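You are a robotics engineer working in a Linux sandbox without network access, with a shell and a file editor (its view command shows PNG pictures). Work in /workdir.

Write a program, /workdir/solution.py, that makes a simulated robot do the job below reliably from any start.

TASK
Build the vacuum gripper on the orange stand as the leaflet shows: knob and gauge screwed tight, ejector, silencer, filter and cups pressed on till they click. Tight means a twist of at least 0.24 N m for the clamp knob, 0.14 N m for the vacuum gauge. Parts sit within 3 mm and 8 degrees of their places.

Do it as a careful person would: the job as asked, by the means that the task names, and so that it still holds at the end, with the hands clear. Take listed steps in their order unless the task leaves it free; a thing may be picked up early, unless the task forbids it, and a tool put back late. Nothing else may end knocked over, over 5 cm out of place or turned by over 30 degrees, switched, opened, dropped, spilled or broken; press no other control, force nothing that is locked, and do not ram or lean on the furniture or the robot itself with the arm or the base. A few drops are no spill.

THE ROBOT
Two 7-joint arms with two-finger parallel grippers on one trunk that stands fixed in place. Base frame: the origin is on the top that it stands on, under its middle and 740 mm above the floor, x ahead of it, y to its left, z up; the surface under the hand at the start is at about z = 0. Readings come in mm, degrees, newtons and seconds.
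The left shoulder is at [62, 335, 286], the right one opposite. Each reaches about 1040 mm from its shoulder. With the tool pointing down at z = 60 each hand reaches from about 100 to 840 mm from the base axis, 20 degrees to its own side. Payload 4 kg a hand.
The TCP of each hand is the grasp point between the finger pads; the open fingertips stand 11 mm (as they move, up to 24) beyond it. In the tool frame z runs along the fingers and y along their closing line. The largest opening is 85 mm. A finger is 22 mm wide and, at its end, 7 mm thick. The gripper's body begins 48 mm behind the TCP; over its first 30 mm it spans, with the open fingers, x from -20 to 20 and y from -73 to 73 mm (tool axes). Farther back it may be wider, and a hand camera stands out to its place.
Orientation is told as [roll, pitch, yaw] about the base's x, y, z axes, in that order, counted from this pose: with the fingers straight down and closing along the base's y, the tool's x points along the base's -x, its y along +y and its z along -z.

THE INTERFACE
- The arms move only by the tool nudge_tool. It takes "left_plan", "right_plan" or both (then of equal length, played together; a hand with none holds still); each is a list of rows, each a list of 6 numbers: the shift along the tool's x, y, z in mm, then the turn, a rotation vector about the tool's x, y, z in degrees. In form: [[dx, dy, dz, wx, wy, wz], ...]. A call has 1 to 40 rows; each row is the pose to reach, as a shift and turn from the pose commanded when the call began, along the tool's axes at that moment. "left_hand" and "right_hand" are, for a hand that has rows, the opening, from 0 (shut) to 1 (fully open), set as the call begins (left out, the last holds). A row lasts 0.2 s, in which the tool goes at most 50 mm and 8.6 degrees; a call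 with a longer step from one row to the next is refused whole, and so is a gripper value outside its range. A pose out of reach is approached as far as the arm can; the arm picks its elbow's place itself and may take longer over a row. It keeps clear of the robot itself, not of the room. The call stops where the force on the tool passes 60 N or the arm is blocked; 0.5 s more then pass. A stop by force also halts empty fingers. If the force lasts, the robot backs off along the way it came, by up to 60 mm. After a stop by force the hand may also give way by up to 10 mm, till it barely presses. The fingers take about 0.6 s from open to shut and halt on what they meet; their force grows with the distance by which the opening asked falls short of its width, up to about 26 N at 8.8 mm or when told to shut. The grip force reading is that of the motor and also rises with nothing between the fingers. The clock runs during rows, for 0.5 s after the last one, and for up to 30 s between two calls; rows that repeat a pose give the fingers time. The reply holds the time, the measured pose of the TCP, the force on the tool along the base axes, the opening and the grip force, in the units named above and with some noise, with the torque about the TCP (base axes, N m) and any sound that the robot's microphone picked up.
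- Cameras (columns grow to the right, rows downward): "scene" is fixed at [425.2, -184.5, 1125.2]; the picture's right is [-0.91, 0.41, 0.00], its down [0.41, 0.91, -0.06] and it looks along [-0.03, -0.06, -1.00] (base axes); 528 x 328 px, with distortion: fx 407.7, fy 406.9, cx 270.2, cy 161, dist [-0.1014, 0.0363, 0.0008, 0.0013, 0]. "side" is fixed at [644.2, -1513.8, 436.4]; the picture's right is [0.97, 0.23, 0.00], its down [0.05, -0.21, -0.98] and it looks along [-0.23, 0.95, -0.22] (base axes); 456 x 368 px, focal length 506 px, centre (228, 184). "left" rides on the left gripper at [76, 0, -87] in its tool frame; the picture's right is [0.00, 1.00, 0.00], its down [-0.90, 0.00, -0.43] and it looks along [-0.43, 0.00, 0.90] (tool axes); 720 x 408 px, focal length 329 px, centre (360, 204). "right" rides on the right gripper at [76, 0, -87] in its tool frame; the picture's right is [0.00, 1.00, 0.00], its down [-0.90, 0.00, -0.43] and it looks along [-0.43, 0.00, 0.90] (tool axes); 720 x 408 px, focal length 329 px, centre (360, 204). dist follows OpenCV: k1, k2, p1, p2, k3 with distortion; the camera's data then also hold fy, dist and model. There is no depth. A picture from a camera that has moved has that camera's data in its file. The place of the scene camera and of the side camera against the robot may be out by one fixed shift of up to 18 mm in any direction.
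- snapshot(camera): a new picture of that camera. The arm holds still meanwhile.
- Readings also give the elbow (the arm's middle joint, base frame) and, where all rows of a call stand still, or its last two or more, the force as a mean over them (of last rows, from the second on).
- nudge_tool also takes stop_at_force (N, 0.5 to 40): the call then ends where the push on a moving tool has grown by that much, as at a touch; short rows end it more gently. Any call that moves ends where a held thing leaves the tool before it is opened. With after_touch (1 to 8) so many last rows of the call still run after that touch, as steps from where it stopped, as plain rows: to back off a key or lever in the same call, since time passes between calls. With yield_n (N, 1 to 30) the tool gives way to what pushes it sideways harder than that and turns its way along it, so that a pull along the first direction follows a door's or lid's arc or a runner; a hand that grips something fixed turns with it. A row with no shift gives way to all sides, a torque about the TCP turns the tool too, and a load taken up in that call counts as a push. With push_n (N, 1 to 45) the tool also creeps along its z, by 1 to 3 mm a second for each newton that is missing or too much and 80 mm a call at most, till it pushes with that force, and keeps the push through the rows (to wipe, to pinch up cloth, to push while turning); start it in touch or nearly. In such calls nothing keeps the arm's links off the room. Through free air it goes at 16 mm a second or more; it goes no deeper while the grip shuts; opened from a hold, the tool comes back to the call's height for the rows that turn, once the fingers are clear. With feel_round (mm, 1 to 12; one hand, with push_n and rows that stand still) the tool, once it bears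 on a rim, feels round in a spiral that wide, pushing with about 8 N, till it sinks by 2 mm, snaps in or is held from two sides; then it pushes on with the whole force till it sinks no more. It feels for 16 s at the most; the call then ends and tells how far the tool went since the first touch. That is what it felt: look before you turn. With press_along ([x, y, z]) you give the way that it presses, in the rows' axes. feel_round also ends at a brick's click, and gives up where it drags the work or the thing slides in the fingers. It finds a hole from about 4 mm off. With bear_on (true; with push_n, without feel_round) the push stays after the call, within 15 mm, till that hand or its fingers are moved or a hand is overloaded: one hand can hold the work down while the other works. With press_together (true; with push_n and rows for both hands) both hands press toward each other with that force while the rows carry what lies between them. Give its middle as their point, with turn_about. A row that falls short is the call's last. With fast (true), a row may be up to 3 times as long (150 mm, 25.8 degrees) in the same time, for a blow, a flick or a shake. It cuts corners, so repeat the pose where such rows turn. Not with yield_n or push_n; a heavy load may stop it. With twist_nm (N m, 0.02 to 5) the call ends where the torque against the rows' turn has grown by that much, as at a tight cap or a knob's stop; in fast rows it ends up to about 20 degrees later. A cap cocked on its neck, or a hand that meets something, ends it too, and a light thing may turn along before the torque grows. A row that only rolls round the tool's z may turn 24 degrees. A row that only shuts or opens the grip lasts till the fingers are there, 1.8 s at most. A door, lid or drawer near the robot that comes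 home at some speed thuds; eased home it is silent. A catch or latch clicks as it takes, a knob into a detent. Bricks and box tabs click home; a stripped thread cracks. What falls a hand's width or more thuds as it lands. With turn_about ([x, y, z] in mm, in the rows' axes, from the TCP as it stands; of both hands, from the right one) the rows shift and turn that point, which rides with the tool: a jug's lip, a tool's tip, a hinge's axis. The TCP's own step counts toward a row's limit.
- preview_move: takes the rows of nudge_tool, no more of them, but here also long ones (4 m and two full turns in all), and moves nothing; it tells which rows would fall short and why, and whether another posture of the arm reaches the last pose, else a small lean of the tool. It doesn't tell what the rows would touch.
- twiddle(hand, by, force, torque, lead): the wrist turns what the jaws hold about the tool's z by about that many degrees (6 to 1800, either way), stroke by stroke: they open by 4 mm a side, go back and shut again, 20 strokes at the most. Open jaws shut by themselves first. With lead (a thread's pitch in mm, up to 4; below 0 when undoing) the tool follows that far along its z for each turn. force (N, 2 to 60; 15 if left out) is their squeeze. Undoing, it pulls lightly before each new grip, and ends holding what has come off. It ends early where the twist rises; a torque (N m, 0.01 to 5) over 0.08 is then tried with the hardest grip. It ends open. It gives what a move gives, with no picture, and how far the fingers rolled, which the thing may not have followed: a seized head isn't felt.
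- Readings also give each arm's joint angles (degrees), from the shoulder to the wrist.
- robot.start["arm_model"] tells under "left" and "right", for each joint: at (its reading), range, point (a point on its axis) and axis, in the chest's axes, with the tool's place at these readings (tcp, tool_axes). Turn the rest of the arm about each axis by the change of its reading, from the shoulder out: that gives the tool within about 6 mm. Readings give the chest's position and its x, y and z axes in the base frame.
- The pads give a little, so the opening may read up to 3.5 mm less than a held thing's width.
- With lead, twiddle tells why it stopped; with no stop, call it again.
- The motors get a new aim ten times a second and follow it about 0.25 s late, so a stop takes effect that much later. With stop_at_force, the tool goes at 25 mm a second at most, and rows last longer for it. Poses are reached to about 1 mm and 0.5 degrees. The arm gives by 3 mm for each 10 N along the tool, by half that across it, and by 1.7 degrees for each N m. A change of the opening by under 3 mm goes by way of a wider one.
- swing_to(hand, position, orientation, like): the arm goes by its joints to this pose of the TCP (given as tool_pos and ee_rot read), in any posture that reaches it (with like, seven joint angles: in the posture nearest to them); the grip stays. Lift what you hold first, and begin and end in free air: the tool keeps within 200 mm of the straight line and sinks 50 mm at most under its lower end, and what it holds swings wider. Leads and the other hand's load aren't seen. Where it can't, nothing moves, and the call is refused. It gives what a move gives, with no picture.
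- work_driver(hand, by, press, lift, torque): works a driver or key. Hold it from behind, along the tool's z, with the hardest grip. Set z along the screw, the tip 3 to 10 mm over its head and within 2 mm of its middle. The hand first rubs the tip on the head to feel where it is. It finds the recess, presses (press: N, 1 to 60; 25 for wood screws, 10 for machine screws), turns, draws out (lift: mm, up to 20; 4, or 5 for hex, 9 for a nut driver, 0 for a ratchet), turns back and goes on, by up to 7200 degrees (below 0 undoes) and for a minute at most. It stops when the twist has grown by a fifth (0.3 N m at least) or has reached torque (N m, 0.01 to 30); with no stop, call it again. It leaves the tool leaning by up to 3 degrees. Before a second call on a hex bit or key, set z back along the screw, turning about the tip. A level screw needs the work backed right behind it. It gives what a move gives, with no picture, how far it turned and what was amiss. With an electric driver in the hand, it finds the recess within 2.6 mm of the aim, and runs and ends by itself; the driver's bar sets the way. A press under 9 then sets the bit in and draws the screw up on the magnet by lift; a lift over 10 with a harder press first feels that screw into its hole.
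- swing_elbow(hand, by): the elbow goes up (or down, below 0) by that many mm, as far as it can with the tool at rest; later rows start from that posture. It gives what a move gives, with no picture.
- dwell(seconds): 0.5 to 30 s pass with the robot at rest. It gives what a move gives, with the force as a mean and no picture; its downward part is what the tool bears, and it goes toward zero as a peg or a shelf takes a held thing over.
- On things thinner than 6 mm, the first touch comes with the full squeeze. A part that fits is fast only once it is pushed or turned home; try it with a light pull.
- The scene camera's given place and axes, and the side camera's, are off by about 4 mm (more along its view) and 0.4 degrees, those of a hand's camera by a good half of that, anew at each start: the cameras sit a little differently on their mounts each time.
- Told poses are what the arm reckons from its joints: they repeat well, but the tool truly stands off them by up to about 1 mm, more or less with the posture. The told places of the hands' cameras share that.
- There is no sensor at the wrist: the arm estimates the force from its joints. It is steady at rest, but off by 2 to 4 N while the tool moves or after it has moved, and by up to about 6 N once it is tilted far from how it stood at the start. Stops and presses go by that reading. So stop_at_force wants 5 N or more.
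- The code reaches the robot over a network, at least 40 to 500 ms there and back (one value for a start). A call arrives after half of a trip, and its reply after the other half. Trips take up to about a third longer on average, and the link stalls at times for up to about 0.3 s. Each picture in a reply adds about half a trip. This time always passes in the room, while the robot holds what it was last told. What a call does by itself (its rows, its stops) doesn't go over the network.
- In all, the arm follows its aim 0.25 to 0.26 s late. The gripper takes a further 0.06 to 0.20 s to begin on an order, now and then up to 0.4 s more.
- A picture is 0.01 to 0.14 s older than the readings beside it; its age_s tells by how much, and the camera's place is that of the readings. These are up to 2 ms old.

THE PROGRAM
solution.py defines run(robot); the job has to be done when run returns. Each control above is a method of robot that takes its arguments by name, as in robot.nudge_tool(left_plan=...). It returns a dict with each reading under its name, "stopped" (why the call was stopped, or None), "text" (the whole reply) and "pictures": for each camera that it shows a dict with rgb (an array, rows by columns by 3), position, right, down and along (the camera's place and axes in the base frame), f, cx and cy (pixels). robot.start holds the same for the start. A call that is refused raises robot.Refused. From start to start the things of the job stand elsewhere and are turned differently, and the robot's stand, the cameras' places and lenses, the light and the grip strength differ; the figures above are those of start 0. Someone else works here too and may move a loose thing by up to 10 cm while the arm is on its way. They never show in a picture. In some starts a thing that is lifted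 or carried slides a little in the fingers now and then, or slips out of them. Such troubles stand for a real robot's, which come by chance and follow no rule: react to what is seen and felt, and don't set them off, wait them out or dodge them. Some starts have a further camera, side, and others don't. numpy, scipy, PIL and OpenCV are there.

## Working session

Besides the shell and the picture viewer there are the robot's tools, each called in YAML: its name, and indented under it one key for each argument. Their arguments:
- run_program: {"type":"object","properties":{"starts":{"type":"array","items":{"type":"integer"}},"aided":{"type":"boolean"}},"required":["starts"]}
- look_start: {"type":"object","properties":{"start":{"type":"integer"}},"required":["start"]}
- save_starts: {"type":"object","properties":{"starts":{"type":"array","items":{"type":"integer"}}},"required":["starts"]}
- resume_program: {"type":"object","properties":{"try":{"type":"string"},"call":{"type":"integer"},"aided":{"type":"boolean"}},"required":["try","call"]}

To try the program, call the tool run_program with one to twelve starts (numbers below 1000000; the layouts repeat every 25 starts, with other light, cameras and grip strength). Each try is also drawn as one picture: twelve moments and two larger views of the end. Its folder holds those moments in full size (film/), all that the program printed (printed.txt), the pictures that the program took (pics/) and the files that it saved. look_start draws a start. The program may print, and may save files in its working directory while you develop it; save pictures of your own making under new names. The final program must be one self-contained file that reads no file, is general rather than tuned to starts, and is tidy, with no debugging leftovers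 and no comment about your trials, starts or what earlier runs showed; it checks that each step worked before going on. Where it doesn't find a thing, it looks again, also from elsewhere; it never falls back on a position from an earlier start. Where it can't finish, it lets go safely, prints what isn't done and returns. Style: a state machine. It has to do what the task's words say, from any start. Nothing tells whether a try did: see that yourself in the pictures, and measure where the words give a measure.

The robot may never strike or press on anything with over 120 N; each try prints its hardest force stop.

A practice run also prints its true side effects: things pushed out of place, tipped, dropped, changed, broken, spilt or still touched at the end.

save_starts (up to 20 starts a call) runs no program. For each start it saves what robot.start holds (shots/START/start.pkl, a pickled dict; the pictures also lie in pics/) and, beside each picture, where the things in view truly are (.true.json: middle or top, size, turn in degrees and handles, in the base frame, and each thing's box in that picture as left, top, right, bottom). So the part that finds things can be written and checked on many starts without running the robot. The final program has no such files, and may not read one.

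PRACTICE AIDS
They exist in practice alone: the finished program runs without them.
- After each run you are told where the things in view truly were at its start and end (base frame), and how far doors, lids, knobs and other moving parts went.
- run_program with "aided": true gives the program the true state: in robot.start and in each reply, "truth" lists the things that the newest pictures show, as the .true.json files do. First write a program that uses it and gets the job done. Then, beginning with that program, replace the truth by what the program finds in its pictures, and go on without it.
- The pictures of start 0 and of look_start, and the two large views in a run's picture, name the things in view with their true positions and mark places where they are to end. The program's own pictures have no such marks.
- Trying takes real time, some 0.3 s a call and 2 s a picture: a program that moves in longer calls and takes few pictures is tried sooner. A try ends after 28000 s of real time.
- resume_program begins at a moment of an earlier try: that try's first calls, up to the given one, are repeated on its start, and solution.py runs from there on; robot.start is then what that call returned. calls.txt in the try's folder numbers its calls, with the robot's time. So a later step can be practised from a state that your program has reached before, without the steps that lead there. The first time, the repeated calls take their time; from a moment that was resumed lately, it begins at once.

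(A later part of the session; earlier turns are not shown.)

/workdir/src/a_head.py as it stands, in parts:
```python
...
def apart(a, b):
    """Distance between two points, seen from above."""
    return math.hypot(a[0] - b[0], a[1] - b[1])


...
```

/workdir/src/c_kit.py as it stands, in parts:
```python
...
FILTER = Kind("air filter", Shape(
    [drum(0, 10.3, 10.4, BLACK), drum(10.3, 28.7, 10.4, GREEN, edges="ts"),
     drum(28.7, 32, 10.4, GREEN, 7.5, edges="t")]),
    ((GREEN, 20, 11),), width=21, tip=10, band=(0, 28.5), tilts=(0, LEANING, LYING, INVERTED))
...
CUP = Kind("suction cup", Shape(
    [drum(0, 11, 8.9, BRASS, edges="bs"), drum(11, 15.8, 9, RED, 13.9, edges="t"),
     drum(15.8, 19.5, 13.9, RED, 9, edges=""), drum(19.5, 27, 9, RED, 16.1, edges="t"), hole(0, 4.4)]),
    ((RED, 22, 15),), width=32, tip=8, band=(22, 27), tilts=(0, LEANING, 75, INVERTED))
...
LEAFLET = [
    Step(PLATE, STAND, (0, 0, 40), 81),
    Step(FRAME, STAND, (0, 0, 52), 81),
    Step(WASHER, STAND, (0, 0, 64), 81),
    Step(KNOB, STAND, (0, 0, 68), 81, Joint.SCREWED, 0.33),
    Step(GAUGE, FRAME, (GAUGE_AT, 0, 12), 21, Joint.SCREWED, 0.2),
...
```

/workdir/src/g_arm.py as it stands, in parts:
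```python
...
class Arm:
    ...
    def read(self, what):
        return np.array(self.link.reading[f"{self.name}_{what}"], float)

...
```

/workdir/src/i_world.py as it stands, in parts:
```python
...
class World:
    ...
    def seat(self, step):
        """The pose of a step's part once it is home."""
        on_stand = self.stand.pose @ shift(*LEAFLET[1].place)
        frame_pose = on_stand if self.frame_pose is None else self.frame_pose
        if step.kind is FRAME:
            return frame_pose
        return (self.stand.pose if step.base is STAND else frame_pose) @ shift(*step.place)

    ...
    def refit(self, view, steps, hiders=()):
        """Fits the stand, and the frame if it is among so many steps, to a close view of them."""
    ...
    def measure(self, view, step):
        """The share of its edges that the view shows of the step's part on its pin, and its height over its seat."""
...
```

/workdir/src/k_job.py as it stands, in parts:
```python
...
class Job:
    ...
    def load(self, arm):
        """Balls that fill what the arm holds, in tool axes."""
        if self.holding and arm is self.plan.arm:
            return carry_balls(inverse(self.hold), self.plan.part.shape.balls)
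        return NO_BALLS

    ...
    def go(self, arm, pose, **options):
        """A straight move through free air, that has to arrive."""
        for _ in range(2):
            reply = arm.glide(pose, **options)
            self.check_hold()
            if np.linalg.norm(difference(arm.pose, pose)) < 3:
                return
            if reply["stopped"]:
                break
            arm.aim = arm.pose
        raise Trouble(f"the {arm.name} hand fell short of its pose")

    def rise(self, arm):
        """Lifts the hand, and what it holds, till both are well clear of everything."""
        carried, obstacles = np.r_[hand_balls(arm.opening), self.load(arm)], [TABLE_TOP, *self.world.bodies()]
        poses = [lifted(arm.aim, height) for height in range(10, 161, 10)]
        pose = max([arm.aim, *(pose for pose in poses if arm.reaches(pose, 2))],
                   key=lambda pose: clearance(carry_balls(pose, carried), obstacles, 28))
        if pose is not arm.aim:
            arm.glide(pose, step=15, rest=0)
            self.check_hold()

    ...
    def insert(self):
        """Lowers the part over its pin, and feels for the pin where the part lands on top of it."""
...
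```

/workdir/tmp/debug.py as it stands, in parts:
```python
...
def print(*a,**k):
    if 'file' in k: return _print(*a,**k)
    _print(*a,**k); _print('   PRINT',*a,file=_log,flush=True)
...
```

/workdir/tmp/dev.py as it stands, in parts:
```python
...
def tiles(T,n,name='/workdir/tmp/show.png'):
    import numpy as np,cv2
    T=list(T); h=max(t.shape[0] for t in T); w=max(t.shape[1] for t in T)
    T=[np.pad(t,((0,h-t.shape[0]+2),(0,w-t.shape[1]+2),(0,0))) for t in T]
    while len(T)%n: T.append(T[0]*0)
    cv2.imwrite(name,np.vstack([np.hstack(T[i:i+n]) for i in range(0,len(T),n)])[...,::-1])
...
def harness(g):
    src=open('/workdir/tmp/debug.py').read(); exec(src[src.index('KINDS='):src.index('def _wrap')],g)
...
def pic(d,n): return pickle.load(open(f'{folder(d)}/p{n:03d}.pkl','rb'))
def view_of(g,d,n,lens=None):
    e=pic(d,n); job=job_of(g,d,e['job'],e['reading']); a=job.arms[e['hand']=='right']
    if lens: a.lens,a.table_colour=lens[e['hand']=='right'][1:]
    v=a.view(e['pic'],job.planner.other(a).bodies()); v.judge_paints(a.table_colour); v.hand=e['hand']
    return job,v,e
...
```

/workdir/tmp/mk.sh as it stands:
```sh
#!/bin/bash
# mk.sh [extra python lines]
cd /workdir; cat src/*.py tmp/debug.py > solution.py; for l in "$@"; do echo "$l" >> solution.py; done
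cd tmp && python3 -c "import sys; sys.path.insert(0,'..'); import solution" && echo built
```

```bash
cd /workdir && python3 - <<'EOF'
def sub(f,a,b,n=1):
    s=open(f).read(); assert s.count(a)==n,(f,a,s.count(a)); open(f,'w').write(s.replace(a,b))
f='src/k_job.py'
sub(f,'''    def rise(self, arm):
        """Lifts the hand, and what it holds, till both are well clear of everything."""''','''    def rise(self, arm, gap=28):
        """Lifts the hand, and what it holds, till both are that far clear of everything."""''')
sub(f,'carried), obstacles, 28))','carried), obstacles, gap))')
sub(f,'''            arm.aim = arm.pose
            self.rise(arm)
''','''            arm.aim = arm.pose
            self.rise(arm, 40 if self.holding else 70)
''')
EOF
cat > tmp/t_meas.py <<'EOF'
from dev import *
exec(load('k')); g=globals(); harness(g); np.set_printoptions(suppress=True,precision=1); cv2.setNumThreads(1)
for d in [d for run in sys.argv[1:] for d in sorted(glob.glob(f'/workdir/runs/{run}*'))]:
    out=[]; n=1
    while os.path.exists(f'{d}/p{n:03d}.pkl'):
        e=pic(d,n); n+=1
        if e['state']!='verify': continue
        job,v,e=view_of(g,d,n-1); w=job.world; k=w.done
        w.refit(v,k+1); s,h=w.measure(v,LEAFLET[k]); t=f'{LEAFLET[k].kind.name.split()[-1][:4]} {s:.2f}/{h:.1f}'
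        w.done+=1
        for j in range(k+1,16):
            if apart(w.seat(LEAFLET[j])[:2,3],w.seat(LEAFLET[k])[:2,3])<45 and j!=1 and (j==k+1 or LEAFLET[j].kind in (CUP,FILTER)):
                s,h=w.measure(v,LEAFLET[j]); t+=f' (no {LEAFLET[j].kind.name.split()[-1][:4]} {s:.2f}/{h:.0f})'
        out.append(t)
    print(d[-3:],'; '.join(out))
EOF
OMP_NUM_THREADS=1 python3 tmp/t_meas.py 015; OMP_NUM_THREADS=1 python3 tmp/t_plan.py 014 015
```

```text
200 plat 0.98/0.1; fram 0.91/0.1 (no wash 0.08/17); wash 0.69/0.5 (no knob 0.16/1); knob 0.80/-0.5; gaug 0.71/0.0; ejec 0.94/0.3 (no sile 0.17/6) (no filt 0.08/0)
205 plat 0.98/-0.3; fram 0.86/0.1 (no wash 0.16/6); wash 0.89/-0.3 (no knob 0.17/-0); knob 0.77/-1.3; gaug 0.74/-1.6; ejec 0.81/-0.9 (no sile 0.21/7) (no filt 0.12/0)
207 plat 0.97/0.4; fram 0.91/0.0 (no wash 0.12/1); wash 1.00/-0.4 (no knob 0.20/3); knob 0.70/-1.6; gaug 0.76/-0.6
209 plat 0.96/-0.2; fram 0.92/0.1 (no wash 0.12/5); wash 0.95/0.5 (no knob 0.15/3); knob 0.64/-1.9; gaug 0.69/0.0; ejec 0.88/-0.2 (no sile 0.12/-3) (no filt 0.26/3); sile 0.77/0.3 (no filt 0.08/3); filt 0.77/0.5; slee 0.78/-0.4 (no cup 0.19/-1); slee 0.77/-1.7 (no cup 0.16/-1); slee 0.82/-2.3 (no cup 0.12/3); slee 0.85/-1.8 (no cup 0.10/4); cup 0.91/0.7; cup 0.97/0.7; cup 0.84/-0.5
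201 cpu 21/7 (Lcup0) (Lslee0) (Lcup0) (Rplat0) Lplat Lfram (Lwash30) Lwash (Rknob30) Lknob Rgaug Rejec Rsile Rfilt Rslee Lslee Lslee Lslee Rcup Lcup Rcup Rcup
202 cpu 12/2 (Rgaug140) (Lcup0) (Lcup0) Lplat Rfram (Rwash40) Lwash Rknob (Rgaug50) Rgaug Rejec Rsile Rfilt Rslee Lslee Lslee Lslee Rcup Lcup Rcup STUCK at suction cup 
205 cpu 9/3 (Rsile0) (Rslee0) Lplat Rfram Lwash Lknob STUCK at vacuum gauge gauge[324 -36  15]t90q0.61
209 cpu 15/2 (Lsile0) (Lcup0) (Lslee0) (Lejec130) Lplat Rfram Lwash Lknob (Rgaug15) Lgaug (Rejec50) Rejec Rsile (Rfilt50) Rfilt Rslee Rslee Lslee Lslee Lcup Rcup Lcup Rcup
200 cpu 15/2 (Lslee0) (Lslee0) (Lfilt0) (Lcup0) Rplat Lfram Lwash Rknob Rgaug Rejec Lsile Lfilt Lslee Lslee Lslee (Lslee15) Lslee Lcup Rcup Rcup Rcup
205 cpu 17/3 (Rsile0) (Lslee0) (Rcup40) Lplat Rfram Lwash Lknob Rgaug Rejec Rsile (Lfilt15) Lfilt Lslee Lslee Lslee Lslee Lcup Lcup Lcup (Rcup15) Lcup
207 cpu 23/6 (Rsile0) (Rcup0) (Rslee0) (Rslee0) Lplat Rfram Lwash Rknob Rgaug Lejec Lsile Rfilt Rslee Rslee Rslee (Lslee50) Lslee Rcup Rcup Rcup Rcup
209 cpu 17/2 (Lsile0) (Lcup0) (Lejec130) (Rslee0) Rplat Rfram Lwash Lknob (Rgaug15) Lgaug (Rejec50) Rejec Lsile (Rfilt50) Rfilt Rslee Lslee Lslee Lslee Lcup Rcup Rcup Lcup
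```

```bash
cd /workdir && tmp/mk.sh
```

```text
built
```

run_program:
  starts: [301,302,313,324]
  aided: true

```text
start 301: the program ran to its end; ended at 1816 s after 633 calls; force stops 0; side effects: none; picture: runs/016_start301/film.png
truly, at the start (base frame, mm): adapter plate middle [379.0, -348.0, 6.0], turned -4.0 degrees; gripper frame middle [254.0, 47.0, 29.0], turned -90.0 degrees; washer middle [158.0, -302.0, 15.0], turned -57.0 degrees; stem sleeve middle [144.0, -156.0, 18.0], turned -152.0 degrees; stem sleeve middle [461.0, 94.0, 18.0], turned 106.0 degrees; stem sleeve middle [228.0, -237.0, 18.0], turned 113.0 degrees; stem sleeve middle [290.0, -160.0, 18.0], turned 149.0 degrees; clamp knob middle [209.0, -391.0, 8.0], turned 79.0 degrees; vacuum gauge middle [292.0, -516.0, 23.0], turned 36.0 degrees; ejector middle [389.0, -235.0, 17.0], turned 22.0 degrees; silencer middle [422.0, -526.0, 12.0], turned 93.0 degrees; air filter middle [512.0, -451.0, 16.0], turned 11.0 degrees; suction cup middle [340.0, -150.0, 14.0], turned 128.0 degrees; suction cup middle [231.0, -623.0, 14.0], turned -58.0 degrees; suction cup middle [339.0, -672.0, 14.0], turned 17.0 degrees; suction cup middle [278.0, -319.0, 14.0], turned 31.0 degrees
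truly, at the end (base frame, mm): adapter plate middle [302.0, -250.0, 46.0], turned -90.0 degrees; gripper frame middle [302.0, -249.0, 81.0], turned -90.0 degrees; washer middle [302.0, -250.0, 66.0], turned -60.0 degrees; stem sleeve middle [255.0, -337.0, 82.0], turned -153.0 degrees; stem sleeve middle [255.0, -162.0, 82.0], turned 107.0 degrees; stem sleeve middle [350.0, -162.0, 82.0], turned -6.0 degrees; stem sleeve middle [350.0, -337.0, 82.0], turned -78.0 degrees; clamp knob middle [302.0, -250.0, 76.0], turned 61.0 degrees; vacuum gauge middle [302.0, -307.0, 78.0], turned -156.0 degrees; ejector middle [302.0, -203.0, 81.0], turned 22.0 degrees; silencer middle [302.0, -203.0, 102.0], turned 95.0 degrees; air filter middle [302.0, -161.0, 80.0], turned 12.0 degrees; suction cup middle [350.0, -337.0, 114.0], turned 53.0 degrees; suction cup middle [350.0, -161.0, 114.0], turned -58.0 degrees; suction cup middle [254.0, -337.0, 114.0], turned 18.0 degrees; suction cup middle [220.0, -318.0, 14.0], turned 160.0 degrees
grasp: the fingers shut to 0 mm, which is not the suction cup
The adapter plate is on.
The gripper frame is on.
carry: swing_to was refused: it found no way there; nothing moved
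carry: swing_to was refused: it found no way there; nothing moved
carry: there is no clear way for the left arm
set_down: the washer isn't as it was
The washer is on.
approach: there is no clear way for the left arm
approach: there is no clear way for the left arm
approach: there is no clear way for the left arm
approach: there is no clear way for the left arm
The clamp knob is on.
The vacuum gauge is on.
The ejector is on.
The silencer is on.
The air filter is on.
The stem sleeve is on.
The stem sleeve is on.
The stem sleeve is on.
The stem sleeve is on.
The suction cup is on.
The suction cup is on.
The suction cup is on.
Not done: suction cup.

start 302: the program ran to its end; ended at 1124 s after 415 calls; force stops 0; side effects: none; picture: runs/016_start302/film.png
truly, at the start (base frame, mm): adapter plate middle [204.0, -265.0, 6.0], turned 87.0 degrees; gripper frame middle [166.0, -2.0, 29.0], turned -174.0 degrees; washer middle [237.0, -378.0, 15.0], turned -91.0 degrees; stem sleeve middle [270.0, -109.0, 18.0], turned 163.0 degrees; stem sleeve middle [135.0, -142.0, 18.0], turned 27.0 degrees; stem sleeve middle [396.0, -137.0, 18.0], turned -48.0 degrees; stem sleeve middle [431.0, 163.0, 18.0], turned 177.0 degrees; clamp knob middle [249.0, -548.0, 8.0], turned 95.0 degrees; vacuum gauge middle [330.0, -327.0, 14.0], turned -72.0 degrees; ejector middle [333.0, -697.0, 17.0], turned -28.0 degrees; silencer middle [351.0, -592.0, 21.0], turned 162.0 degrees; air filter middle [519.0, -497.0, 16.0], turned -121.0 degrees; suction cup middle [398.0, -306.0, 14.0], turned -145.0 degrees; suction cup middle [330.0, -142.0, 14.0], turned 10.0 degrees; suction cup middle [133.0, -427.0, 14.0], turned 45.0 degrees; suction cup middle [405.0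, -491.0, 14.0], turned 49.0 degrees
truly, at the end (base frame, mm): adapter plate middle [302.0, -250.0, 46.0], turned -90.0 degrees; gripper frame middle [303.0, -249.0, 81.0], turned -90.0 degrees; washer middle [302.0, -250.0, 66.0], turned 89.0 degrees; stem sleeve middle [270.0, -109.0, 18.0], turned 163.0 degrees; stem sleeve middle [135.0, -142.0, 18.0], turned 27.0 degrees; stem sleeve middle [396.0, -137.0, 18.0], turned -48.0 degrees; stem sleeve middle [431.0, 163.0, 18.0], turned 177.0 degrees; clamp knob middle [302.0, -250.0, 76.0], turned 62.0 degrees; vacuum gauge middle [170.0, -261.0, 14.0], turned -180.0 degrees; ejector middle [333.0, -697.0, 17.0], turned -28.0 degrees; silencer middle [351.0, -592.0, 21.0], turned 162.0 degrees; air filter middle [519.0, -497.0, 16.0], turned -121.0 degrees; suction cup middle [450.0, -561.0, 14.0], turned -145.0 degrees; suction cup middle [310.0, -81.0, 14.0], turned 10.0 degrees; suction cup middle [133.0, -427.0, 14.0], turned 45.0 degrees; suction cup middle [405.0, -491.0, 14.0], turned 49.0 degrees
set_down: the vacuum gauge isn't as it was
The adapter plate is on.
The gripper frame is on.
set_down: the washer isn't as it was
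The washer is on.
The clamp knob is on.
approach: the vacuum gauge isn't as it was
approach: the vacuum gauge isn't as it was
approach: the vacuum gauge isn't as it was
approach: the vacuum gauge isn't as it was
approach: there is no clear way for the left arm
approach: the vacuum gauge isn't as it was
approach: there is no clear way for the left arm
approach: the vacuum gauge isn't as it was
approach: there is no clear way for the left arm
approach: there is no clear way for the left arm
approach: there is no clear way for the left arm
approach: there is no clear way for the left arm
approach: there is no clear way for the left arm
Not done: vacuum gauge, ejector, silencer, air filter, stem sleeve, stem sleeve, stem sleeve, stem sleeve, suction cup, suction cup, suction cup, suction cup.

start 313: the program ran to its end; ended at 989 s after 315 calls; force stops 0; side effects: none; picture: runs/016_start313/film.png
truly, at the start (base frame, mm): adapter plate middle [233.0, 237.0, 6.0], turned -23.0 degrees; gripper frame middle [494.0, 387.0, 29.0], turned -118.0 degrees; washer middle [196.0, 118.0, 15.0], turned -123.0 degrees; stem sleeve middle [635.0, 215.0, 18.0], turned -87.0 degrees; stem sleeve middle [443.0, 130.0, 18.0], turned -107.0 degrees; stem sleeve middle [675.0, 335.0, 18.0], turned -164.0 degrees; stem sleeve middle [433.0, 61.0, 18.0], turned -124.0 degrees; clamp knob middle [229.0, -177.0, 8.0], turned -108.0 degrees; vacuum gauge middle [350.0, -10.0, 14.0], turned 125.0 degrees; ejector middle [97.0, -241.0, 17.0], turned -158.0 degrees; silencer middle [375.0, 166.0, 12.0], turned -44.0 degrees; air filter middle [32.0, -126.0, 10.0], turned 112.0 degrees; suction cup middle [198.0, -231.0, 14.0], turned -28.0 degrees; suction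 cup middle [108.0, 78.0, 14.0], turned -149.0 degrees; suction cup middle [392.0, 31.0, 14.0], turned 39.0 degrees; suction cup middle [167.0, -6.0, 23.0], turned 69.0 degrees
truly, at the end (base frame, mm): adapter plate middle [320.0, 105.0, 46.0], turned -135.0 degrees; gripper frame middle [320.0, 104.0, 81.0], turned -135.0 degrees; washer middle [320.0, 105.0, 66.0], turned -123.0 degrees; stem sleeve middle [635.0, 215.0, 18.0], turned -87.0 degrees; stem sleeve middle [431.0, 221.0, 18.0], turned 71.0 degrees; stem sleeve middle [675.0, 335.0, 18.0], turned -164.0 degrees; stem sleeve middle [433.0, 61.0, 18.0], turned -124.0 degrees; clamp knob middle [320.0, 105.0, 76.0], turned 97.0 degrees; vacuum gauge middle [279.0, 63.0, 78.0], turned 175.0 degrees; ejector middle [352.0, 137.0, 81.0], turned 22.0 degrees; silencer middle [352.0, 137.0, 102.0], turned -76.0 degrees; air filter middle [108.0, 161.0, 16.0], turned 7.0 degrees; suction cup middle [198.0, -231.0, 14.0], turned -28.0 degrees; suction cup middle [108.0, 78.0, 14.0], turned -149.0 degrees; suction cup middle [392.0, 31.0, 14.0], turned 39.0 degrees; suction cup middle [167.0, -6.0, 23.0], turned 69.0 degrees
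carry: the silencer has slipped out of the fingers
The adapter plate is on.
The gripper frame is on.
The washer is on.
The clamp knob is on.
The vacuum gauge is on.
approach: there is no clear way for the left arm
approach: there is no clear way for the left arm
approach: there is no clear way for the left arm
The ejector is on.
The silencer is on.
approach: swing_to was refused: it found no way there; nothing moved
carry: there is no clear way for the right arm
carry: there is no clear way for the right arm
carry: there is no clear way for the right arm
carry: there is no clear way for the right arm
carry: swing_to was refused: it found no way there; nothing moved
carry: there is no clear way for the right arm
carry: there is no clear way for the right arm
carry: swing_to was refused: it found no way there; nothing moved
carry: swing_to was refused: it found no way there; nothing moved
carry: there is no clear way for the right arm
carry: there is no clear way for the right arm
carry: swing_to was refused: it found no way there; nothing moved
carry: swing_to was refused: it found no way there; nothing moved
carry: swing_to was refused: it found no way there; nothing moved
carry: swing_to was refused: it found no way there; nothing moved
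Not done: air filter, stem sleeve, stem sleeve, stem sleeve, stem sleeve, suction cup, suction cup, suction cup, suction cup.

start 324: the program ran to its end; ended at 425 s after 147 calls; force stops 0; side effects: none; picture: runs/016_start324/film.png
truly, at the start (base frame, mm): adapter plate middle [347.0, -155.0, 6.0], turned 118.0 degrees; gripper frame middle [109.0, 145.0, 29.0], turned -164.0 degrees; washer middle [156.0, -247.0, 15.0], turned -105.0 degrees; stem sleeve middle [196.0, 0.0, 18.0], turned -12.0 degrees; stem sleeve middle [153.0, 314.0, 18.0], turned 166.0 degrees; stem sleeve middle [267.0, 275.0, 8.0], turned -162.0 degrees; stem sleeve middle [84.0, -15.0, 18.0], turned -176.0 degrees; clamp knob middle [93.0, -410.0, 8.0], turned 59.0 degrees; vacuum gauge middle [218.0, -214.0, 14.0], turned -91.0 degrees; ejector middle [135.0, -123.0, 17.0], turned 13.0 degrees; silencer middle [345.0, -309.0, 8.0], turned -86.0 degrees; air filter middle [67.0, -128.0, 16.0], turned 147.0 degrees; suction cup middle [141.0, -71.0, 14.0], turned 70.0 degrees; suction cup middle [212.0, -149.0, 22.0], turned 161.0 degrees; suction cup middle [273.0, -535.0, 14.0], turned 126.0 degrees; suction cup middle [371.0, -358.0, 14.0], turned -97.0 degrees
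truly, at the end (base frame, mm): adapter plate middle [256.0, -26.0, 27.0], turned -14.0 degrees; gripper frame middle [109.0, 145.0, 29.0], turned -164.0 degrees; washer middle [156.0, -247.0, 15.0], turned -105.0 degrees; stem sleeve middle [211.0, 60.0, 18.0], turned -42.0 degrees; stem sleeve middle [153.0, 314.0, 18.0], turned 166.0 degrees; stem sleeve middle [267.0, 275.0, 8.0], turned -162.0 degrees; stem sleeve middle [84.0, -15.0, 18.0], turned -176.0 degrees; clamp knob middle [93.0, -410.0, 8.0], turned 59.0 degrees; vacuum gauge middle [110.0, -180.0, 14.0], turned -91.0 degrees; ejector middle [135.0, -123.0, 17.0], turned 13.0 degrees; silencer middle [345.0, -309.0, 8.0], turned -86.0 degrees; air filter middle [67.0, -128.0, 16.0], turned 147.0 degrees; suction cup middle [141.0, -71.0, 14.0], turned 70.0 degrees; suction cup middle [150.0, 61.0, 14.0], turned 149.0 degrees; suction cup middle [273.0, -535.0, 14.0], turned 126.0 degrees; suction cup middle [371.0, -358.0, 14.0], turned -97.0 degrees
insert: the adapter plate has slipped out of the fingers
verify: the adapter plate isn't at its place
Not done: adapter plate, gripper frame, washer, clamp knob, vacuum gauge, ejector, silencer, air filter, stem sleeve, stem sleeve, stem sleeve, stem sleeve, suction cup, suction cup, suction cup, suction cup.
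```

```bash
cd /workdir && cat > tmp/lg.sh <<'EOF'
#!/bin/bash
# lg.sh run from to [width]: the log between two call numbers
awk -v a=$2 -v b=$3 '{ if ($1 ~ /^[0-9]+$/) n=$1; if (n>=a && n<=b) print }' /workdir/runs/$1/log.txt | sed -e 's/the force on the tool changed by as much as was asked.*/FORCE/; s/  */ /g; s/\[ /[/g; s/ F=\[[^]]*\]//; s/ t=[0-9]*\/[0-9.]*//; s/, real [0-9]*//; s/\.0\b//g' | cut -c1-${4:-200}
EOF
chmod +x tmp/lg.sh; grep -n -E "TROUBLE|SLID|heard|== search" runs/016_start301/log.txt | sed -e 's/the force on the tool changed by as much as was asked.*/FORCE/' | cut -c1-170 | head -40; grep -B3 -A1 REFUSED runs/016_start301/log.txt | cut -c1-330 | head -20
```

```text
65:   TROUBLE the fingers shut to 0 mm, which is not the suction cup
70:== search (step 0, call 57, real 188)
246:   TROUBLE swing_to was refused: it found no way there; nothing moved
252:   TROUBLE swing_to was refused: it found no way there; nothing moved
258:   TROUBLE there is no clear way for the left arm
274:   TROUBLE the washer isn't as it was
279:== search (step 2, call 188, real 587)
354:   TROUBLE there is no clear way for the left arm
360:   TROUBLE there is no clear way for the left arm
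366:   TROUBLE there is no clear way for the left arm
372:   TROUBLE there is no clear way for the left arm
478: 300 t=964/4.1 nudge r {'stop_at_force': 8.0} p=[ 302.4 -203.5   94.3] r=[  0.1   0.  120. ] F=[0.1 0.7 3.4] w=21.6  heard: snap | stopped in row 6 (right hand): FORC
511: 318 t=993/4.8 nudge r {'stop_at_force': 8.0} p=[ 302.1 -203.3  119.3] r=[  0.1   0.  119.9] F=[1.  1.9 3. ] w=16.1  heard: snap | stopped in row 6 (right hand): FORC
546: 338 t=1023/3.9 nudge r {'stop_at_force': 8.0} p=[ 302.6 -161.8   98.1] r=[ -0.1   0.3 120.2] F=[-0.3  0.9  3.3] w=20.5  heard: snap | stopped in row 6 (right hand): 
710: 431 t=1220/3.6 nudge r {'stop_at_force': 8.0} p=[ 350.3 -337.6  131.3] r=[ -0.2   0.1 -59.8] F=[2.3 1.9 3.5] w=31.2  heard: snap | stopped in row 6 (right hand): FOR
773: 471 t=1297/6.7 nudge l {'push_n': 11, 'feel_round': 4} p=[ 254.  -337.8  131.6] r=[   0.1   -0.9 -104.9] F=[-0.2  0.   0.2] w=31.7  the left tool went since the firs
809: 492 t=1339/3.5 nudge r {'stop_at_force': 8.0} p=[ 350.3 -161.8  131.7] r=[  0.2  -0.2 105.6] F=[1.3 2.1 3.3] w=30.4  heard: snap | stopped in row 6 (right hand): FOR
820:== search (step 15, call 496, real 1666)
849:== search (step 15, call 522, real 1750)
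878:== search (step 15, call 548, real 1847)
911:== search (step 15, call 578, real 1934)
941:== search (step 15, call 605, real 2004)
== carry (step 2, call 169, real 547)
 170 t=452/1.1 nudge l  p=[ 158.5 -297.7   72.2] r=[   0.   -30.  -105.1] F=[-1.2 -1.1 -2. ] w=23.5  
 171 t=454/1.6 swing l  p=[ 159.1 -297.7  129.7] r=[   0.   -30.  -105.1] F=[ 1.2  1.3 -1.1] w=23.5 [  74.   39.    0.   93.  -37.   26. -118.] 
172 swing_to {'hand': 'left', 'position': [168.97187426032397, -216.16298250295978, 101.73675800880287], 'orientation': [-6.3611093629270335e-15, -29.999999999999993, -74.99999999999997], 'like': [79.99477827729064, 33.85391718579021, 0.0, 113.78187406934313, 45.38047420866087, 3.5054923172327506, 130.34972316764447]} REFUSED sw
   TROUBLE swing_to was refused: it found no way there; nothing moved
--
== recover (step 2, call 172, real 551)
== carry (step 2, call 172, real 551)
 173 t=457/3.1 swing l  p=[ 158.9 -297.3  170.3] r=[   0.1  -30.  -105.1] F=[-0.2 -2.1  0.2] w=23.5 [  74.   36.    1.   91.  -32.   31. -124.] 
174 swing_to {'hand': 'left', 'position': [167.19601495928237, -217.18621008236065, 101.73675800880287], 'orientation': [-3.1805546814635168e-15, -29.999999999999993, -45.099999999999994], 'like': [90.12748554095442, 36.71859754399327, 0.0, 106.989612873407, 57.209496393718325, 24.878732436225192, 84.46239993032526]} REFUSED swi
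   TROUBLE swing_to was refused: it found no way there; nothing moved
```

```bash
cd /workdir && grep -n -B14 -A14 "TROUBLE the adapter plate has slipped" runs/016_start324/log.txt | sed -e 's/the force on the tool changed by as much as was asked.*/FORCE/; s/  */ /g' | cut -c1-300
```

```text
164-== carry (step 0, call 129, real 416)
165- 130 t=369/1.1 nudge l p=[ 346.7 -154.5 57.2] r=[ 0.1 0.1 -152.1] F=[ 0.2 -0.5 -2.4] w=54.0 
166- 131 t=370/1.6 swing l p=[ 346.6 -155.2 129.7] r=[ 0.1 0.1 -152.1] F=[ 0. -1.6 -2.3] w=54.0 [ 60. 43. 1. 76. -1. 61. -87.] 
167- 132 t=381/11.9 swing l p=[251.8 -98.9 142.4] r=[-0.2 -0.1 0.4] F=[-1.4 -0.4 -2.5] w=54.0 [ 65. 32. -0. 96. 0. 52. 114.] 
168- 133 t=382/1.6 nudge l p=[251.8 -98.8 112. ] r=[-0.2 -0.1 0.4] F=[-0.7 -0.8 -1.5] w=54.0 
169-== align (step 0, call 133, real 433)
170- 134 picture 35 left align
171- 135 t=384/1.8 nudge l p=[ 251.6 -100.1 107.8] r=[ 0. 0.2 -0.1] F=[-0.2 -0.1 -1. ] w=54.0 
172- hold [ 0.4 -0. -1.3 -0. 0.2 -0. ] seat [252.1 -99.8 39.3] -90.0
173-== insert (step 0, call 135, real 436)
174- 136 t=387/5.4 nudge l {'stop_at_force': 8.0} p=[251.5 -99.9 69.3] r=[ 0. -0.1 0.1] F=[-1. -0.9 -1.5] w=54.0 stopped in row 16 (left hand): FORCE
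175- 137 t=405/24.7 nudge l {'push_n': 11, 'feel_round': 4} p=[ 251.2 -100.7 69. ] r=[ 0. -0.3 -1.4] F=[8.7 1.7 5.3] w=54.0 the left tool went since the first touch: [-0.5, -0.4, -0.1]
176- 138 t=406/1.6 nudge l p=[ 251.1 -100.6 69.2] r=[ 0. -0.4 -1.3] F=[ 9.2 -0.4 -0.4] w=54.0 
177- 139 t=408/3.1 nudge l p=[245. -97.9 117.2] r=[0.3 0.3 0.3] F=[-0.9 -0.4 6.9] w=0.0 stopped in row 7 (left hand): the held thing left the tool; the commanded pose is now the measured one
178: TROUBLE the adapter plate has slipped out of the fingers
179- PRINT insert: the adapter plate has slipped out of the fingers
180-== recover (step 0, call 139, real 471)
181- 140 t=410/1.2 nudge l p=[243.4 -97.4 125. ] r=[0.4 0.5 0.2] F=[-1.3 -0.7 -1. ] w=0.0 stopped in row 3 (left hand): the held thing left the tool; the commanded pose is now the measured one
182-== verify (step 0, call 140, real 472)
183- 141 t=411/1.0 nudge l p=[243.1 -96.1 129. ] r=[0.6 0.6 0.2] F=[-0.8 -0.7 -1.8] w=0.0 
184- 142 t=412/1.2 nudge l {'left_hand': 0.87} p=[243.1 -96.2 128.9] r=[0.6 0.6 0.2] F=[-0.7 -0.5 -1.8] w=74.0 
185- 143 picture 36 left verify
186- measure adapter plate share 0.21 height -0.6
187- 144 t=417/4.0 swing l p=[252.4 -99.9 145.4] r=[-0.2 0.1 69.9] F=[-0.4 -1.1 -1.7] w=74.0 [65. 32. -1. 96. 1. 53. 44.] 
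188- 145 picture 37 left verify
189- measure adapter plate share 0.28 height -1.2
190- TROUBLE the adapter plate isn't at its place
191- PRINT verify: the adapter plate isn't at its place
192-== recover (step 0, call 145, real 481)
```

```bash
cd /workdir && cat > tmp/pics.py <<'EOF'
from dev import *
import numpy as np,cv2
d=sys.argv[1]; T=[]
for n in sys.argv[2:]:
    im=pic(d,int(n))['pic']['rgb'].copy(); cv2.putText(im,n,(5,20),0,.6,(0,0,255),2); T.append(im)
tiles(T,2)
EOF
python3 tmp/pics.py 016_start324 35 36 37 39; python3 - <<'EOF'
import sys; sys.path.insert(0,'/workdir/tmp')
from dev import *
for n in (35,36):
    e=pic('016_start324',n); print([ {k:t[k] for k in ('name','centre','yaw','tilt')} for t in e['truth'] if t['name'] in('stand','adapter plate')])
EOF
tail -22 runs/016_start324/log.txt | sed -e 's/  */ /g' | cut -c1-220
```

```text
[{'name': 'adapter plate', 'centre': [252.0, -99.0, 95.0], 'yaw': -90.0, 'tilt': 0}]
[{'name': 'adapter plate', 'centre': [256.0, -26.0, 27.0], 'yaw': -14.0, 'tilt': 90}]
 137 t=405/24.7 nudge l {'push_n': 11, 'feel_round': 4} p=[ 251.2 -100.7 69. ] r=[ 0. -0.3 -1.4] F=[8.7 1.7 5.3] w=54.0 the left tool went since the first touch: [-0.5, -0.4, -0.1]
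 138 t=406/1.6 nudge l p=[ 251.1 -100.6 69.2] r=[ 0. -0.4 -1.3] F=[ 9.2 -0.4 -0.4] w=54.0 
 139 t=408/3.1 nudge l p=[245. -97.9 117.2] r=[0.3 0.3 0.3] F=[-0.9 -0.4 6.9] w=0.0 stopped in row 7 (left hand): the held thing left the tool; the commanded pose is now the measured one
 TROUBLE the adapter plate has slipped out of the fingers
 PRINT insert: the adapter plate has slipped out of the fingers
== recover (step 0, call 139, real 471)
 140 t=410/1.2 nudge l p=[243.4 -97.4 125. ] r=[0.4 0.5 0.2] F=[-1.3 -0.7 -1. ] w=0.0 stopped in row 3 (left hand): the held thing left the tool; the commanded pose is now the measured one
== verify (step 0, call 140, real 472)
 141 t=411/1.0 nudge l p=[243.1 -96.1 129. ] r=[0.6 0.6 0.2] F=[-0.8 -0.7 -1.8] w=0.0 
 142 t=412/1.2 nudge l {'left_hand': 0.87} p=[243.1 -96.2 128.9] r=[0.6 0.6 0.2] F=[-0.7 -0.5 -1.8] w=74.0 
 143 picture 36 left verify
 measure adapter plate share 0.21 height -0.6
 144 t=417/4.0 swing l p=[252.4 -99.9 145.4] r=[-0.2 0.1 69.9] F=[-0.4 -1.1 -1.7] w=74.0 [65. 32. -1. 96. 1. 53. 44.] 
 145 picture 37 left verify
 measure adapter plate share 0.28 height -1.2
 TROUBLE the adapter plate isn't at its place
 PRINT verify: the adapter plate isn't at its place
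== recover (step 0, call 145, real 481)
 146 t=418/0.8 nudge l p=[252.4 -99.5 155.6] r=[-0.2 0.1 69.9] F=[-0.8 -1.7 -2.3] w=74.0 
== choose (step 0, call 146, real 481)
 147 t=425/5.7 swing l p=[149. 573.8 480.5] r=[ 0.2 0. -109.9] F=[-0.5 -0.3 -2.2] w=74.0 [-63. -6. 6. 80. 0. 106. -1.] 
 PRINT Not done: adapter plate, gripper frame, washer, clamp knob, vacuum gauge, ejector, silencer, air filter, stem sleeve, stem sleeve, stem sleeve, stem sleeve, suction cup, suction cup, suction cup, suction cup.Traceback (most recent call last):
  File "/workdir/tmp/pics.py", line 5, in <module>
    im=pic(d,int(n))['pic']['rgb'].copy(); cv2.putText(im,n,(5,20),0,.6,(0,0,255),2); T.append(im)
       ~~~^^^^^^^^^^
  File "/workdir/tmp/dev.py", line 67, in pic
    def pic(d,n): return pickle.load(open(f'{folder(d)}/p{n:03d}.pkl','rb'))
                                     ~~~~^^^^^^^^^^^^^^^^^^^^^^^^^^^^^^^^^^
FileNotFoundError: [Errno 2] No such file or directory: '/workdir/runs/016_start324/p039.pkl'
```

View /workdir/tmp/show.png

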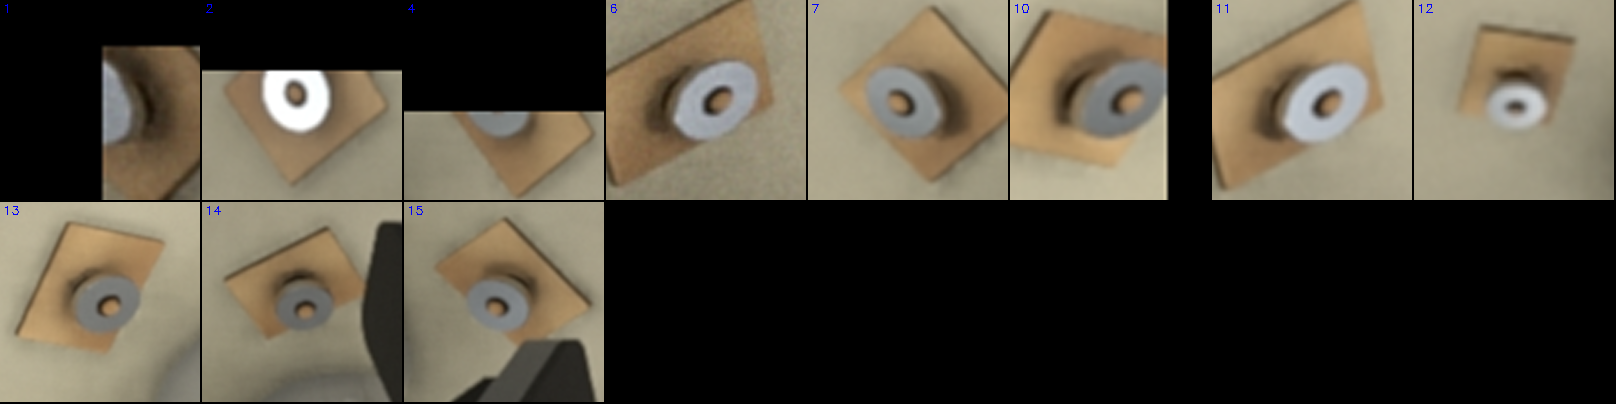

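```bash
cd /workdir && python3 tmp/pics.py 016_start324 34 35 36 37; grep -h -A3 "== insert (step 0" runs/01[56]*/log.txt | grep nudge | sed -e 's/the force on the tool changed by as much as was asked.*/FORCE/; s/  */ /g' | cut -c1-170
```

```text
 127 t=284/1.4 nudge r p=[ 390.3 -175.6 106.3] r=[ 0.2 0.5 45.3] F=[-1.6 -0.8 1.1] w=54.0 
 128 t=288/3.4 nudge r {'stop_at_force': 8.0} p=[ 390.2 -175.5 62.1] r=[-0.1 0.3 45.3] F=[-2. -1. 2.7] w=54.0 stopped in row 16 (right hand): FORCE
 129 t=289/1.5 nudge r {'right_hand': 0.76} p=[ 390.2 -175.5 62. ] r=[-0.1 0.3 45.3] F=[-2.2 -0.4 2.5] w=64.8 
 129 t=315/1.0 nudge l p=[353. -99.6 106.5] r=[ 0.2 -0.1 179.8] F=[0.2 1.3 1. ] w=54.1 
 130 t=319/2.8 nudge l {'stop_at_force': 8.0} p=[353.1 -99.5 61.8] r=[ 0. 0.2 179.8] F=[-1.4 0.8 7.4] w=54.1 
 131 t=320/1.5 nudge l {'left_hand': 0.76} p=[353. -99.3 61.8] r=[ 0. 0.2 179.8] F=[ 0.6 -0.2 1.2] w=65.3 
 126 t=294/1.2 nudge l p=[ 352.7 -199.7 106.9] r=[0. 0.7 0.2] F=[ 0.2 -1.4 -0.2] w=54.1 
 127 t=298/3.2 nudge l {'stop_at_force': 8.0} p=[ 352.9 -200.7 62.1] r=[0. 0.4 0.2] F=[-1.3 0.9 4.9] w=54.1 
 128 t=299/1.8 nudge l {'left_hand': 0.76} p=[ 352.7 -200.5 62. ] r=[0. 0.4 0.2] F=[ 0. -0.5 0.7] w=64.8 
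 122 t=278/1.4 nudge l p=[ 351.4 -200.4 106.5] r=[ -0.1 0. -180. ] F=[-1.5 0.3 -1.6] w=54.0 
 123 t=282/3.2 nudge l {'stop_at_force': 8.0} p=[ 351.6 -200.8 62. ] r=[ 0. 0.1 -180. ] F=[-1.8 0.3 5.5] w=54.0 
 124 t=283/0.9 nudge l {'left_hand': 0.76} p=[ 351.5 -200.7 62. ] r=[ 0. 0.2 -180. ] F=[-0.8 -0.5 1.1] w=64.8 
 136 t=389/6.5 nudge l {'stop_at_force': 8.0} p=[ 302.2 -250.5 62.1] r=[ 0. -0.1 90.1] F=[0.5 3.4 4.6] w=53.9 
 137 t=391/2.3 nudge l {'left_hand': 0.76} p=[ 302.2 -250.4 62.1] r=[ 0.1 -0.1 90.1] F=[ 1.7 2.2 -0.1] w=65.6 
 126 t=317/6.9 nudge l {'stop_at_force': 8.0} p=[ 302. -249.7 61.3] r=[ 0.1 0.1 -89.9] F=[-1.2 0.7 3.4] w=53.8 
 127 t=318/1.5 nudge l {'left_hand': 0.76} p=[ 302. -249.6 61.2] r=[ 0.1 0.1 -89.9] F=[-1.7 0.6 -0.6] w=65.5 
 107 t=275/4.6 nudge r {'stop_at_force': 8.0} p=[319.6 106.1 61.9] r=[ 0. -0.1 135.2] F=[-0.1 -0.3 6.2] w=54.0 
 108 t=277/2.2 nudge r {'right_hand': 0.76} p=[319.5 106. 61.8] r=[ 0. -0.1 135.2] F=[ 0.7 0.9 -0.1] w=64.8 
 136 t=387/5.4 nudge l {'stop_at_force': 8.0} p=[251.5 -99.9 69.3] r=[ 0. -0.1 0.1] F=[-1. -0.9 -1.5] w=54.0 stopped in row 16 (left hand): FORCE
 137 t=405/24.7 nudge l {'push_n': 11, 'feel_round': 4} p=[ 251.2 -100.7 69. ] r=[ 0. -0.3 -1.4] F=[8.7 1.7 5.3] w=54.0 the left tool went since the first touch: [-0.5, -
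 138 t=406/1.6 nudge l p=[ 251.1 -100.6 69.2] r=[ 0. -0.4 -1.3] F=[ 9.2 -0.4 -0.4] w=54.0 
```

View /workdir/tmp/show.png

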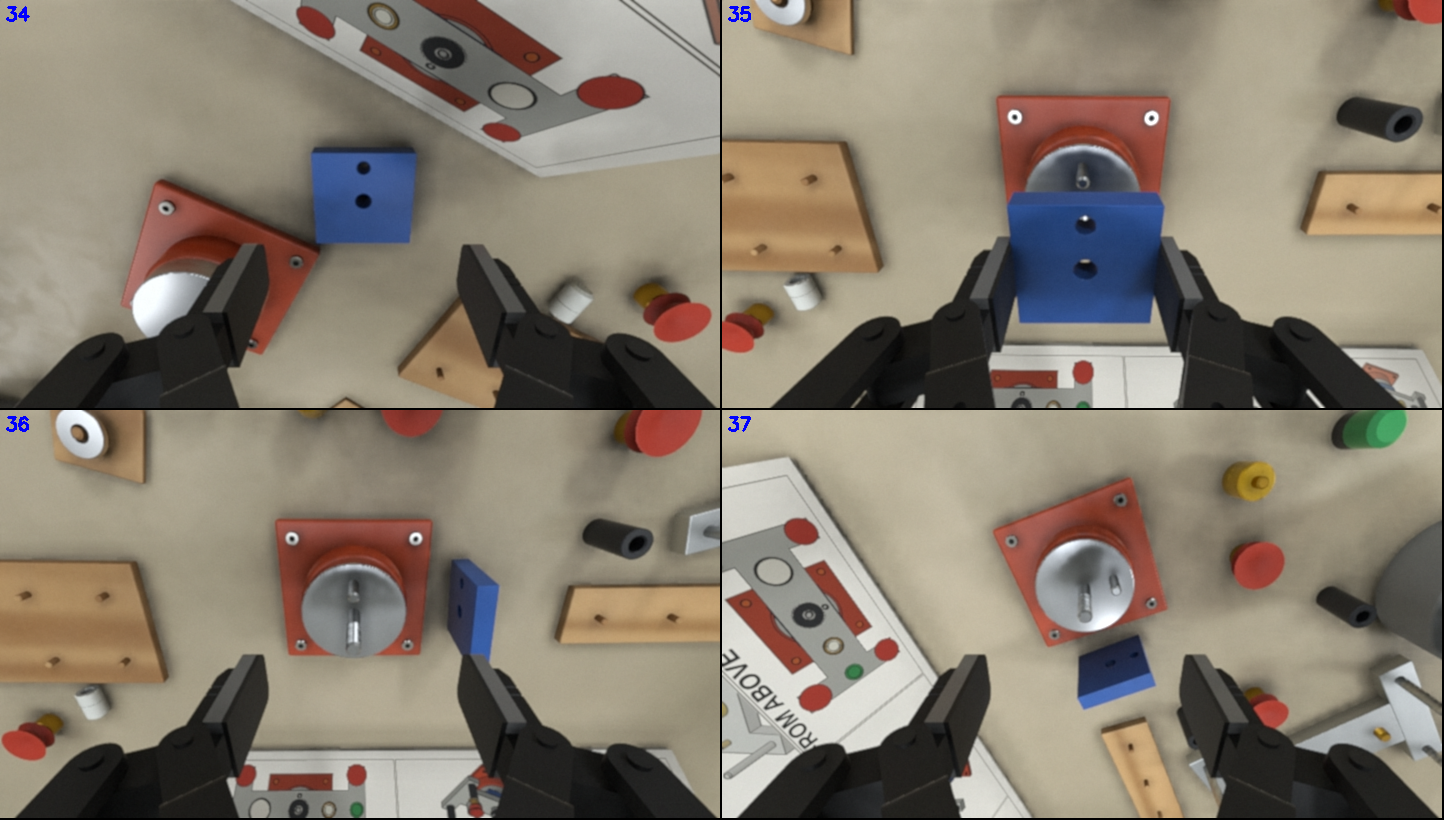

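```bash
cd /workdir && grep -h REFUSED runs/016_*/log.txt | python3 -c "
import sys,re,ast,numpy as np
np.set_printoptions(suppress=True,precision=0)
for l in sys.stdin:
    d=ast.literal_eval(l[l.index('{'):l.index('}')+1]); print(l.split()[0],d['hand'],np.array(d['position']),np.array(d['orientation']),np.array(d['like']),l[l.index('REFUSED')+8:].strip()[-50:])
"; tmp/lg.sh 016_start313 280 315 170 | grep -v PRINT | head -70
```

```text
172 left [ 169. -216.  102.] [ -0. -30. -75.] [ 80.  34.   0. 114.  45.   4. 130.]  was refused: it found no way there; nothing moved
174 left [ 167. -217.  102.] [ -0. -30. -45.] [ 90.  37.   0. 107.  57.  25.  84.]  was refused: it found no way there; nothing moved
295 right [118. 181. 120.] [ -0. -40.  -8.] [104.  49.  -0.  81.  39.  72.  48.]  was refused: it found no way there; nothing moved
304 right [119. 182. 130.] [  0. -40.  -9.] [104.  48.  -0.  81.  38.  73.  48.]  was refused: it found no way there; nothing moved
305 right [119. 182. 130.] [  0. -40.  -9.] [104.  48.  -0.  81.  38.  73.  48.]  was refused: it found no way there; nothing moved
306 right [119. 182. 130.] [  0. -40.  -9.] [104.  48.  -0.  81.  38.  73.  48.]  was refused: it found no way there; nothing moved
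308 right [116. 144. 102.] [  0.  50. -68.] [ 60.  39.  -0. 136.  55. -47.  -6.]  was refused: it found no way there; nothing moved
309 right [234. 194. 220.] [   0.   50. -158.] [  96.   31.   -0.  104.   68.   53. -123.]  was refused: it found no way there; nothing moved
310 right [239. 206. 102.] [   0.   50. -128.] [ 85.  40.  -0. 125. -42. -38.  13.]  was refused: it found no way there; nothing moved
311 right [234. 214. 220.] [   0.   50. -158.] [  96.   33.   -0.  100.   67.   53. -120.]  was refused: it found no way there; nothing moved
 280 nudge l p=[42.3 -121.4 52.6] r=[0. -39.8 -158.5] w=20.4 
== carry (step 7, call 280)
 281 nudge l p=[43.1 -122.1 92.8] r=[0. -39.7 -158.4] w=20.4 
 282 swing l p=[142.3 178.3 279.6] r=[-0.2 -40.1 171.9] w=20.4 [35. 11. 2. 115. -16. 92. -19.] 
 283 swing l p=[142.6 177.9 102.5] r=[0.1 -40. 171.5] w=20.4 [34. 33. 1. 128. -19. 58. -8.] 
 284 nudge l p=[142.7 177.6 72.6] r=[0.1 -40. 171.5] w=20.4 
== set_down (step 7, call 284)
 285 picture 55 left set_down
 286 nudge l p=[141.8 177.9 40.7] r=[0.1 -40. 171.5] w=20.4 
 287 nudge l {'stop_at_force': 6} p=[142.5 177.7 27.2] r=[0.1 -40. 171.5] w=20.4 stopped in row 7 (left hand): FORCE
 288 nudge l {'left_hand': 0.38} p=[142.3 177.8 27.2] r=[0.1 -40. 171.5] w=32.3 
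 289 nudge l p=[141.7 178.2 52.3] r=[0.1 -39.9 171.5] w=32.3 
 290 nudge l {'left_hand': 0.66} p=[142.6 178.4 89.2] r=[0.1 -39.9 171.5] w=56.4 
 291 picture 56 left set_down
== choose (step 7, call 291)
 plan right filter[130 179 10]t90q0.79 slant 50 open 35 -> [130. 180. 0.] cpu 0.3
== approach (step 7, call 291)
 292 swing l p=[142.3 177.5 130.3] r=[0.1 -39.8 171.5] w=56.4 [33. 29. 1. 127. -18. 63. -10.] 
 293 swing l p=[148.4 574.8 480.4] r=[-0.2 0. -109.8] w=56.4 [-63. -6. 6. 80. 1. 106. -1.] 
 294 swing r p=[117.7 181.5 280. ] r=[-0.2 -40.1 -8.1] w=56.4 [104. 38. -2. 70. 37. 90. 61.] 
295 swing_to {'hand': 'right', 'position': [118.26365885338947, 180.97047156255786, 119.80296170732575], 'orientation': [-7.13183727611268e-10, -40.00000129555256, -8.347
 TROUBLE swing_to was refused: it found no way there; nothing moved
== recover (step 7, call 295)
 296 nudge r p=[118.7 180.7 390.4] r=[-0.1 -40. -8.2] w=56.4 
== choose (step 7, call 296)
 plan right filter[130 179 10]t90q0.79 slant 50 open 35 -> [130. 180. 0.] cpu 3.2
== approach (step 7, call 296)
 297 nudge r p=[118.9 180.5 89.7] r=[0.3 -40. -8.7] w=56.4 
 298 picture 57 right approach
== choose (step 7, call 298)
 plan right filter[130 180 10]t90q0.82 slant 50 open 35 -> [130. 180. 0.] cpu 3.1
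== grasp (step 7, call 298)
 299 nudge r {'right_hand': 0.41} p=[118.6 181.6 77.8] r=[0.4 -39.9 -8.7] w=35.1 
 300 nudge r {'stop_at_force': 8} p=[118.5 181.9 27.9] r=[0.4 -39.9 -8.7] w=35.1 
 301 nudge r {'right_hand': 0} p=[118.5 181.8 27.9] r=[0.4 -39.9 -8.7] w=20.4 
 302 nudge r p=[118.9 181.8 53.4] r=[0.4 -39.9 -8.7] w=20.4 
== carry (step 7, call 302)
 303 nudge r p=[119. 181.7 63. ] r=[0.4 -39.9 -8.7] w=20.4 
 TROUBLE there is no clear way for the right arm
== recover (step 7, call 303)
== carry (step 7, call 303)
 TROUBLE there is no clear way for the right arm
== recover (step 7, call 303)
== carry (step 7, call 303)
 TROUBLE there is no clear way for the right arm
== recover (step 7, call 303)
== carry (step 7, call 303)
 TROUBLE there is no clear way for the right arm
== recover (step 7, call 303)
== carry (step 7, call 303)
304 swing_to {'hand': 'right', 'position': [119, 181.7, 130], 'orientation': [0.40000000000000213, -39.90000000000002, -8.700000000000003], 'like': [104.18675497965296, 4
 TROUBLE swing_to was refused: it found no way there; nothing moved
== recover (step 7, call 304)
== carry (step 7, call 304)
 TROUBLE there is no clear way for the right arm
== recover (step 7, call 304)
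== carry (step 7, call 304)
 TROUBLE there is no clear way for the right arm
== recover (step 7, call 304)
== carry (step 7, call 304)
305 swing_to {'hand': 'right', 'position': [119, 181.7, 130], 'orientation': [0.40000000000000213, -39.90000000000002, -8.700000000000003], 'like': [104.18675497965296, 4
 TROUBLE swing_to was refused: it found no way there; nothing moved
== recover (step 7, call 305)
== carry (step 7, call 305)
306 swing_to {'hand': 'right', 'position': [119, 181.7, 130], 'orientation': [0.40000000000000213, -39.90000000000002, -8.700000000000003], 'like': [104.18675497965296, 4
 TROUBLE swing_to was refused: it found no way there; nothing moved
== recover (step 7, call 306)
== carry (step 7, call 306)
 TROUBLE there is no clear way for the right arm
== recover (step 7, call 306)
```

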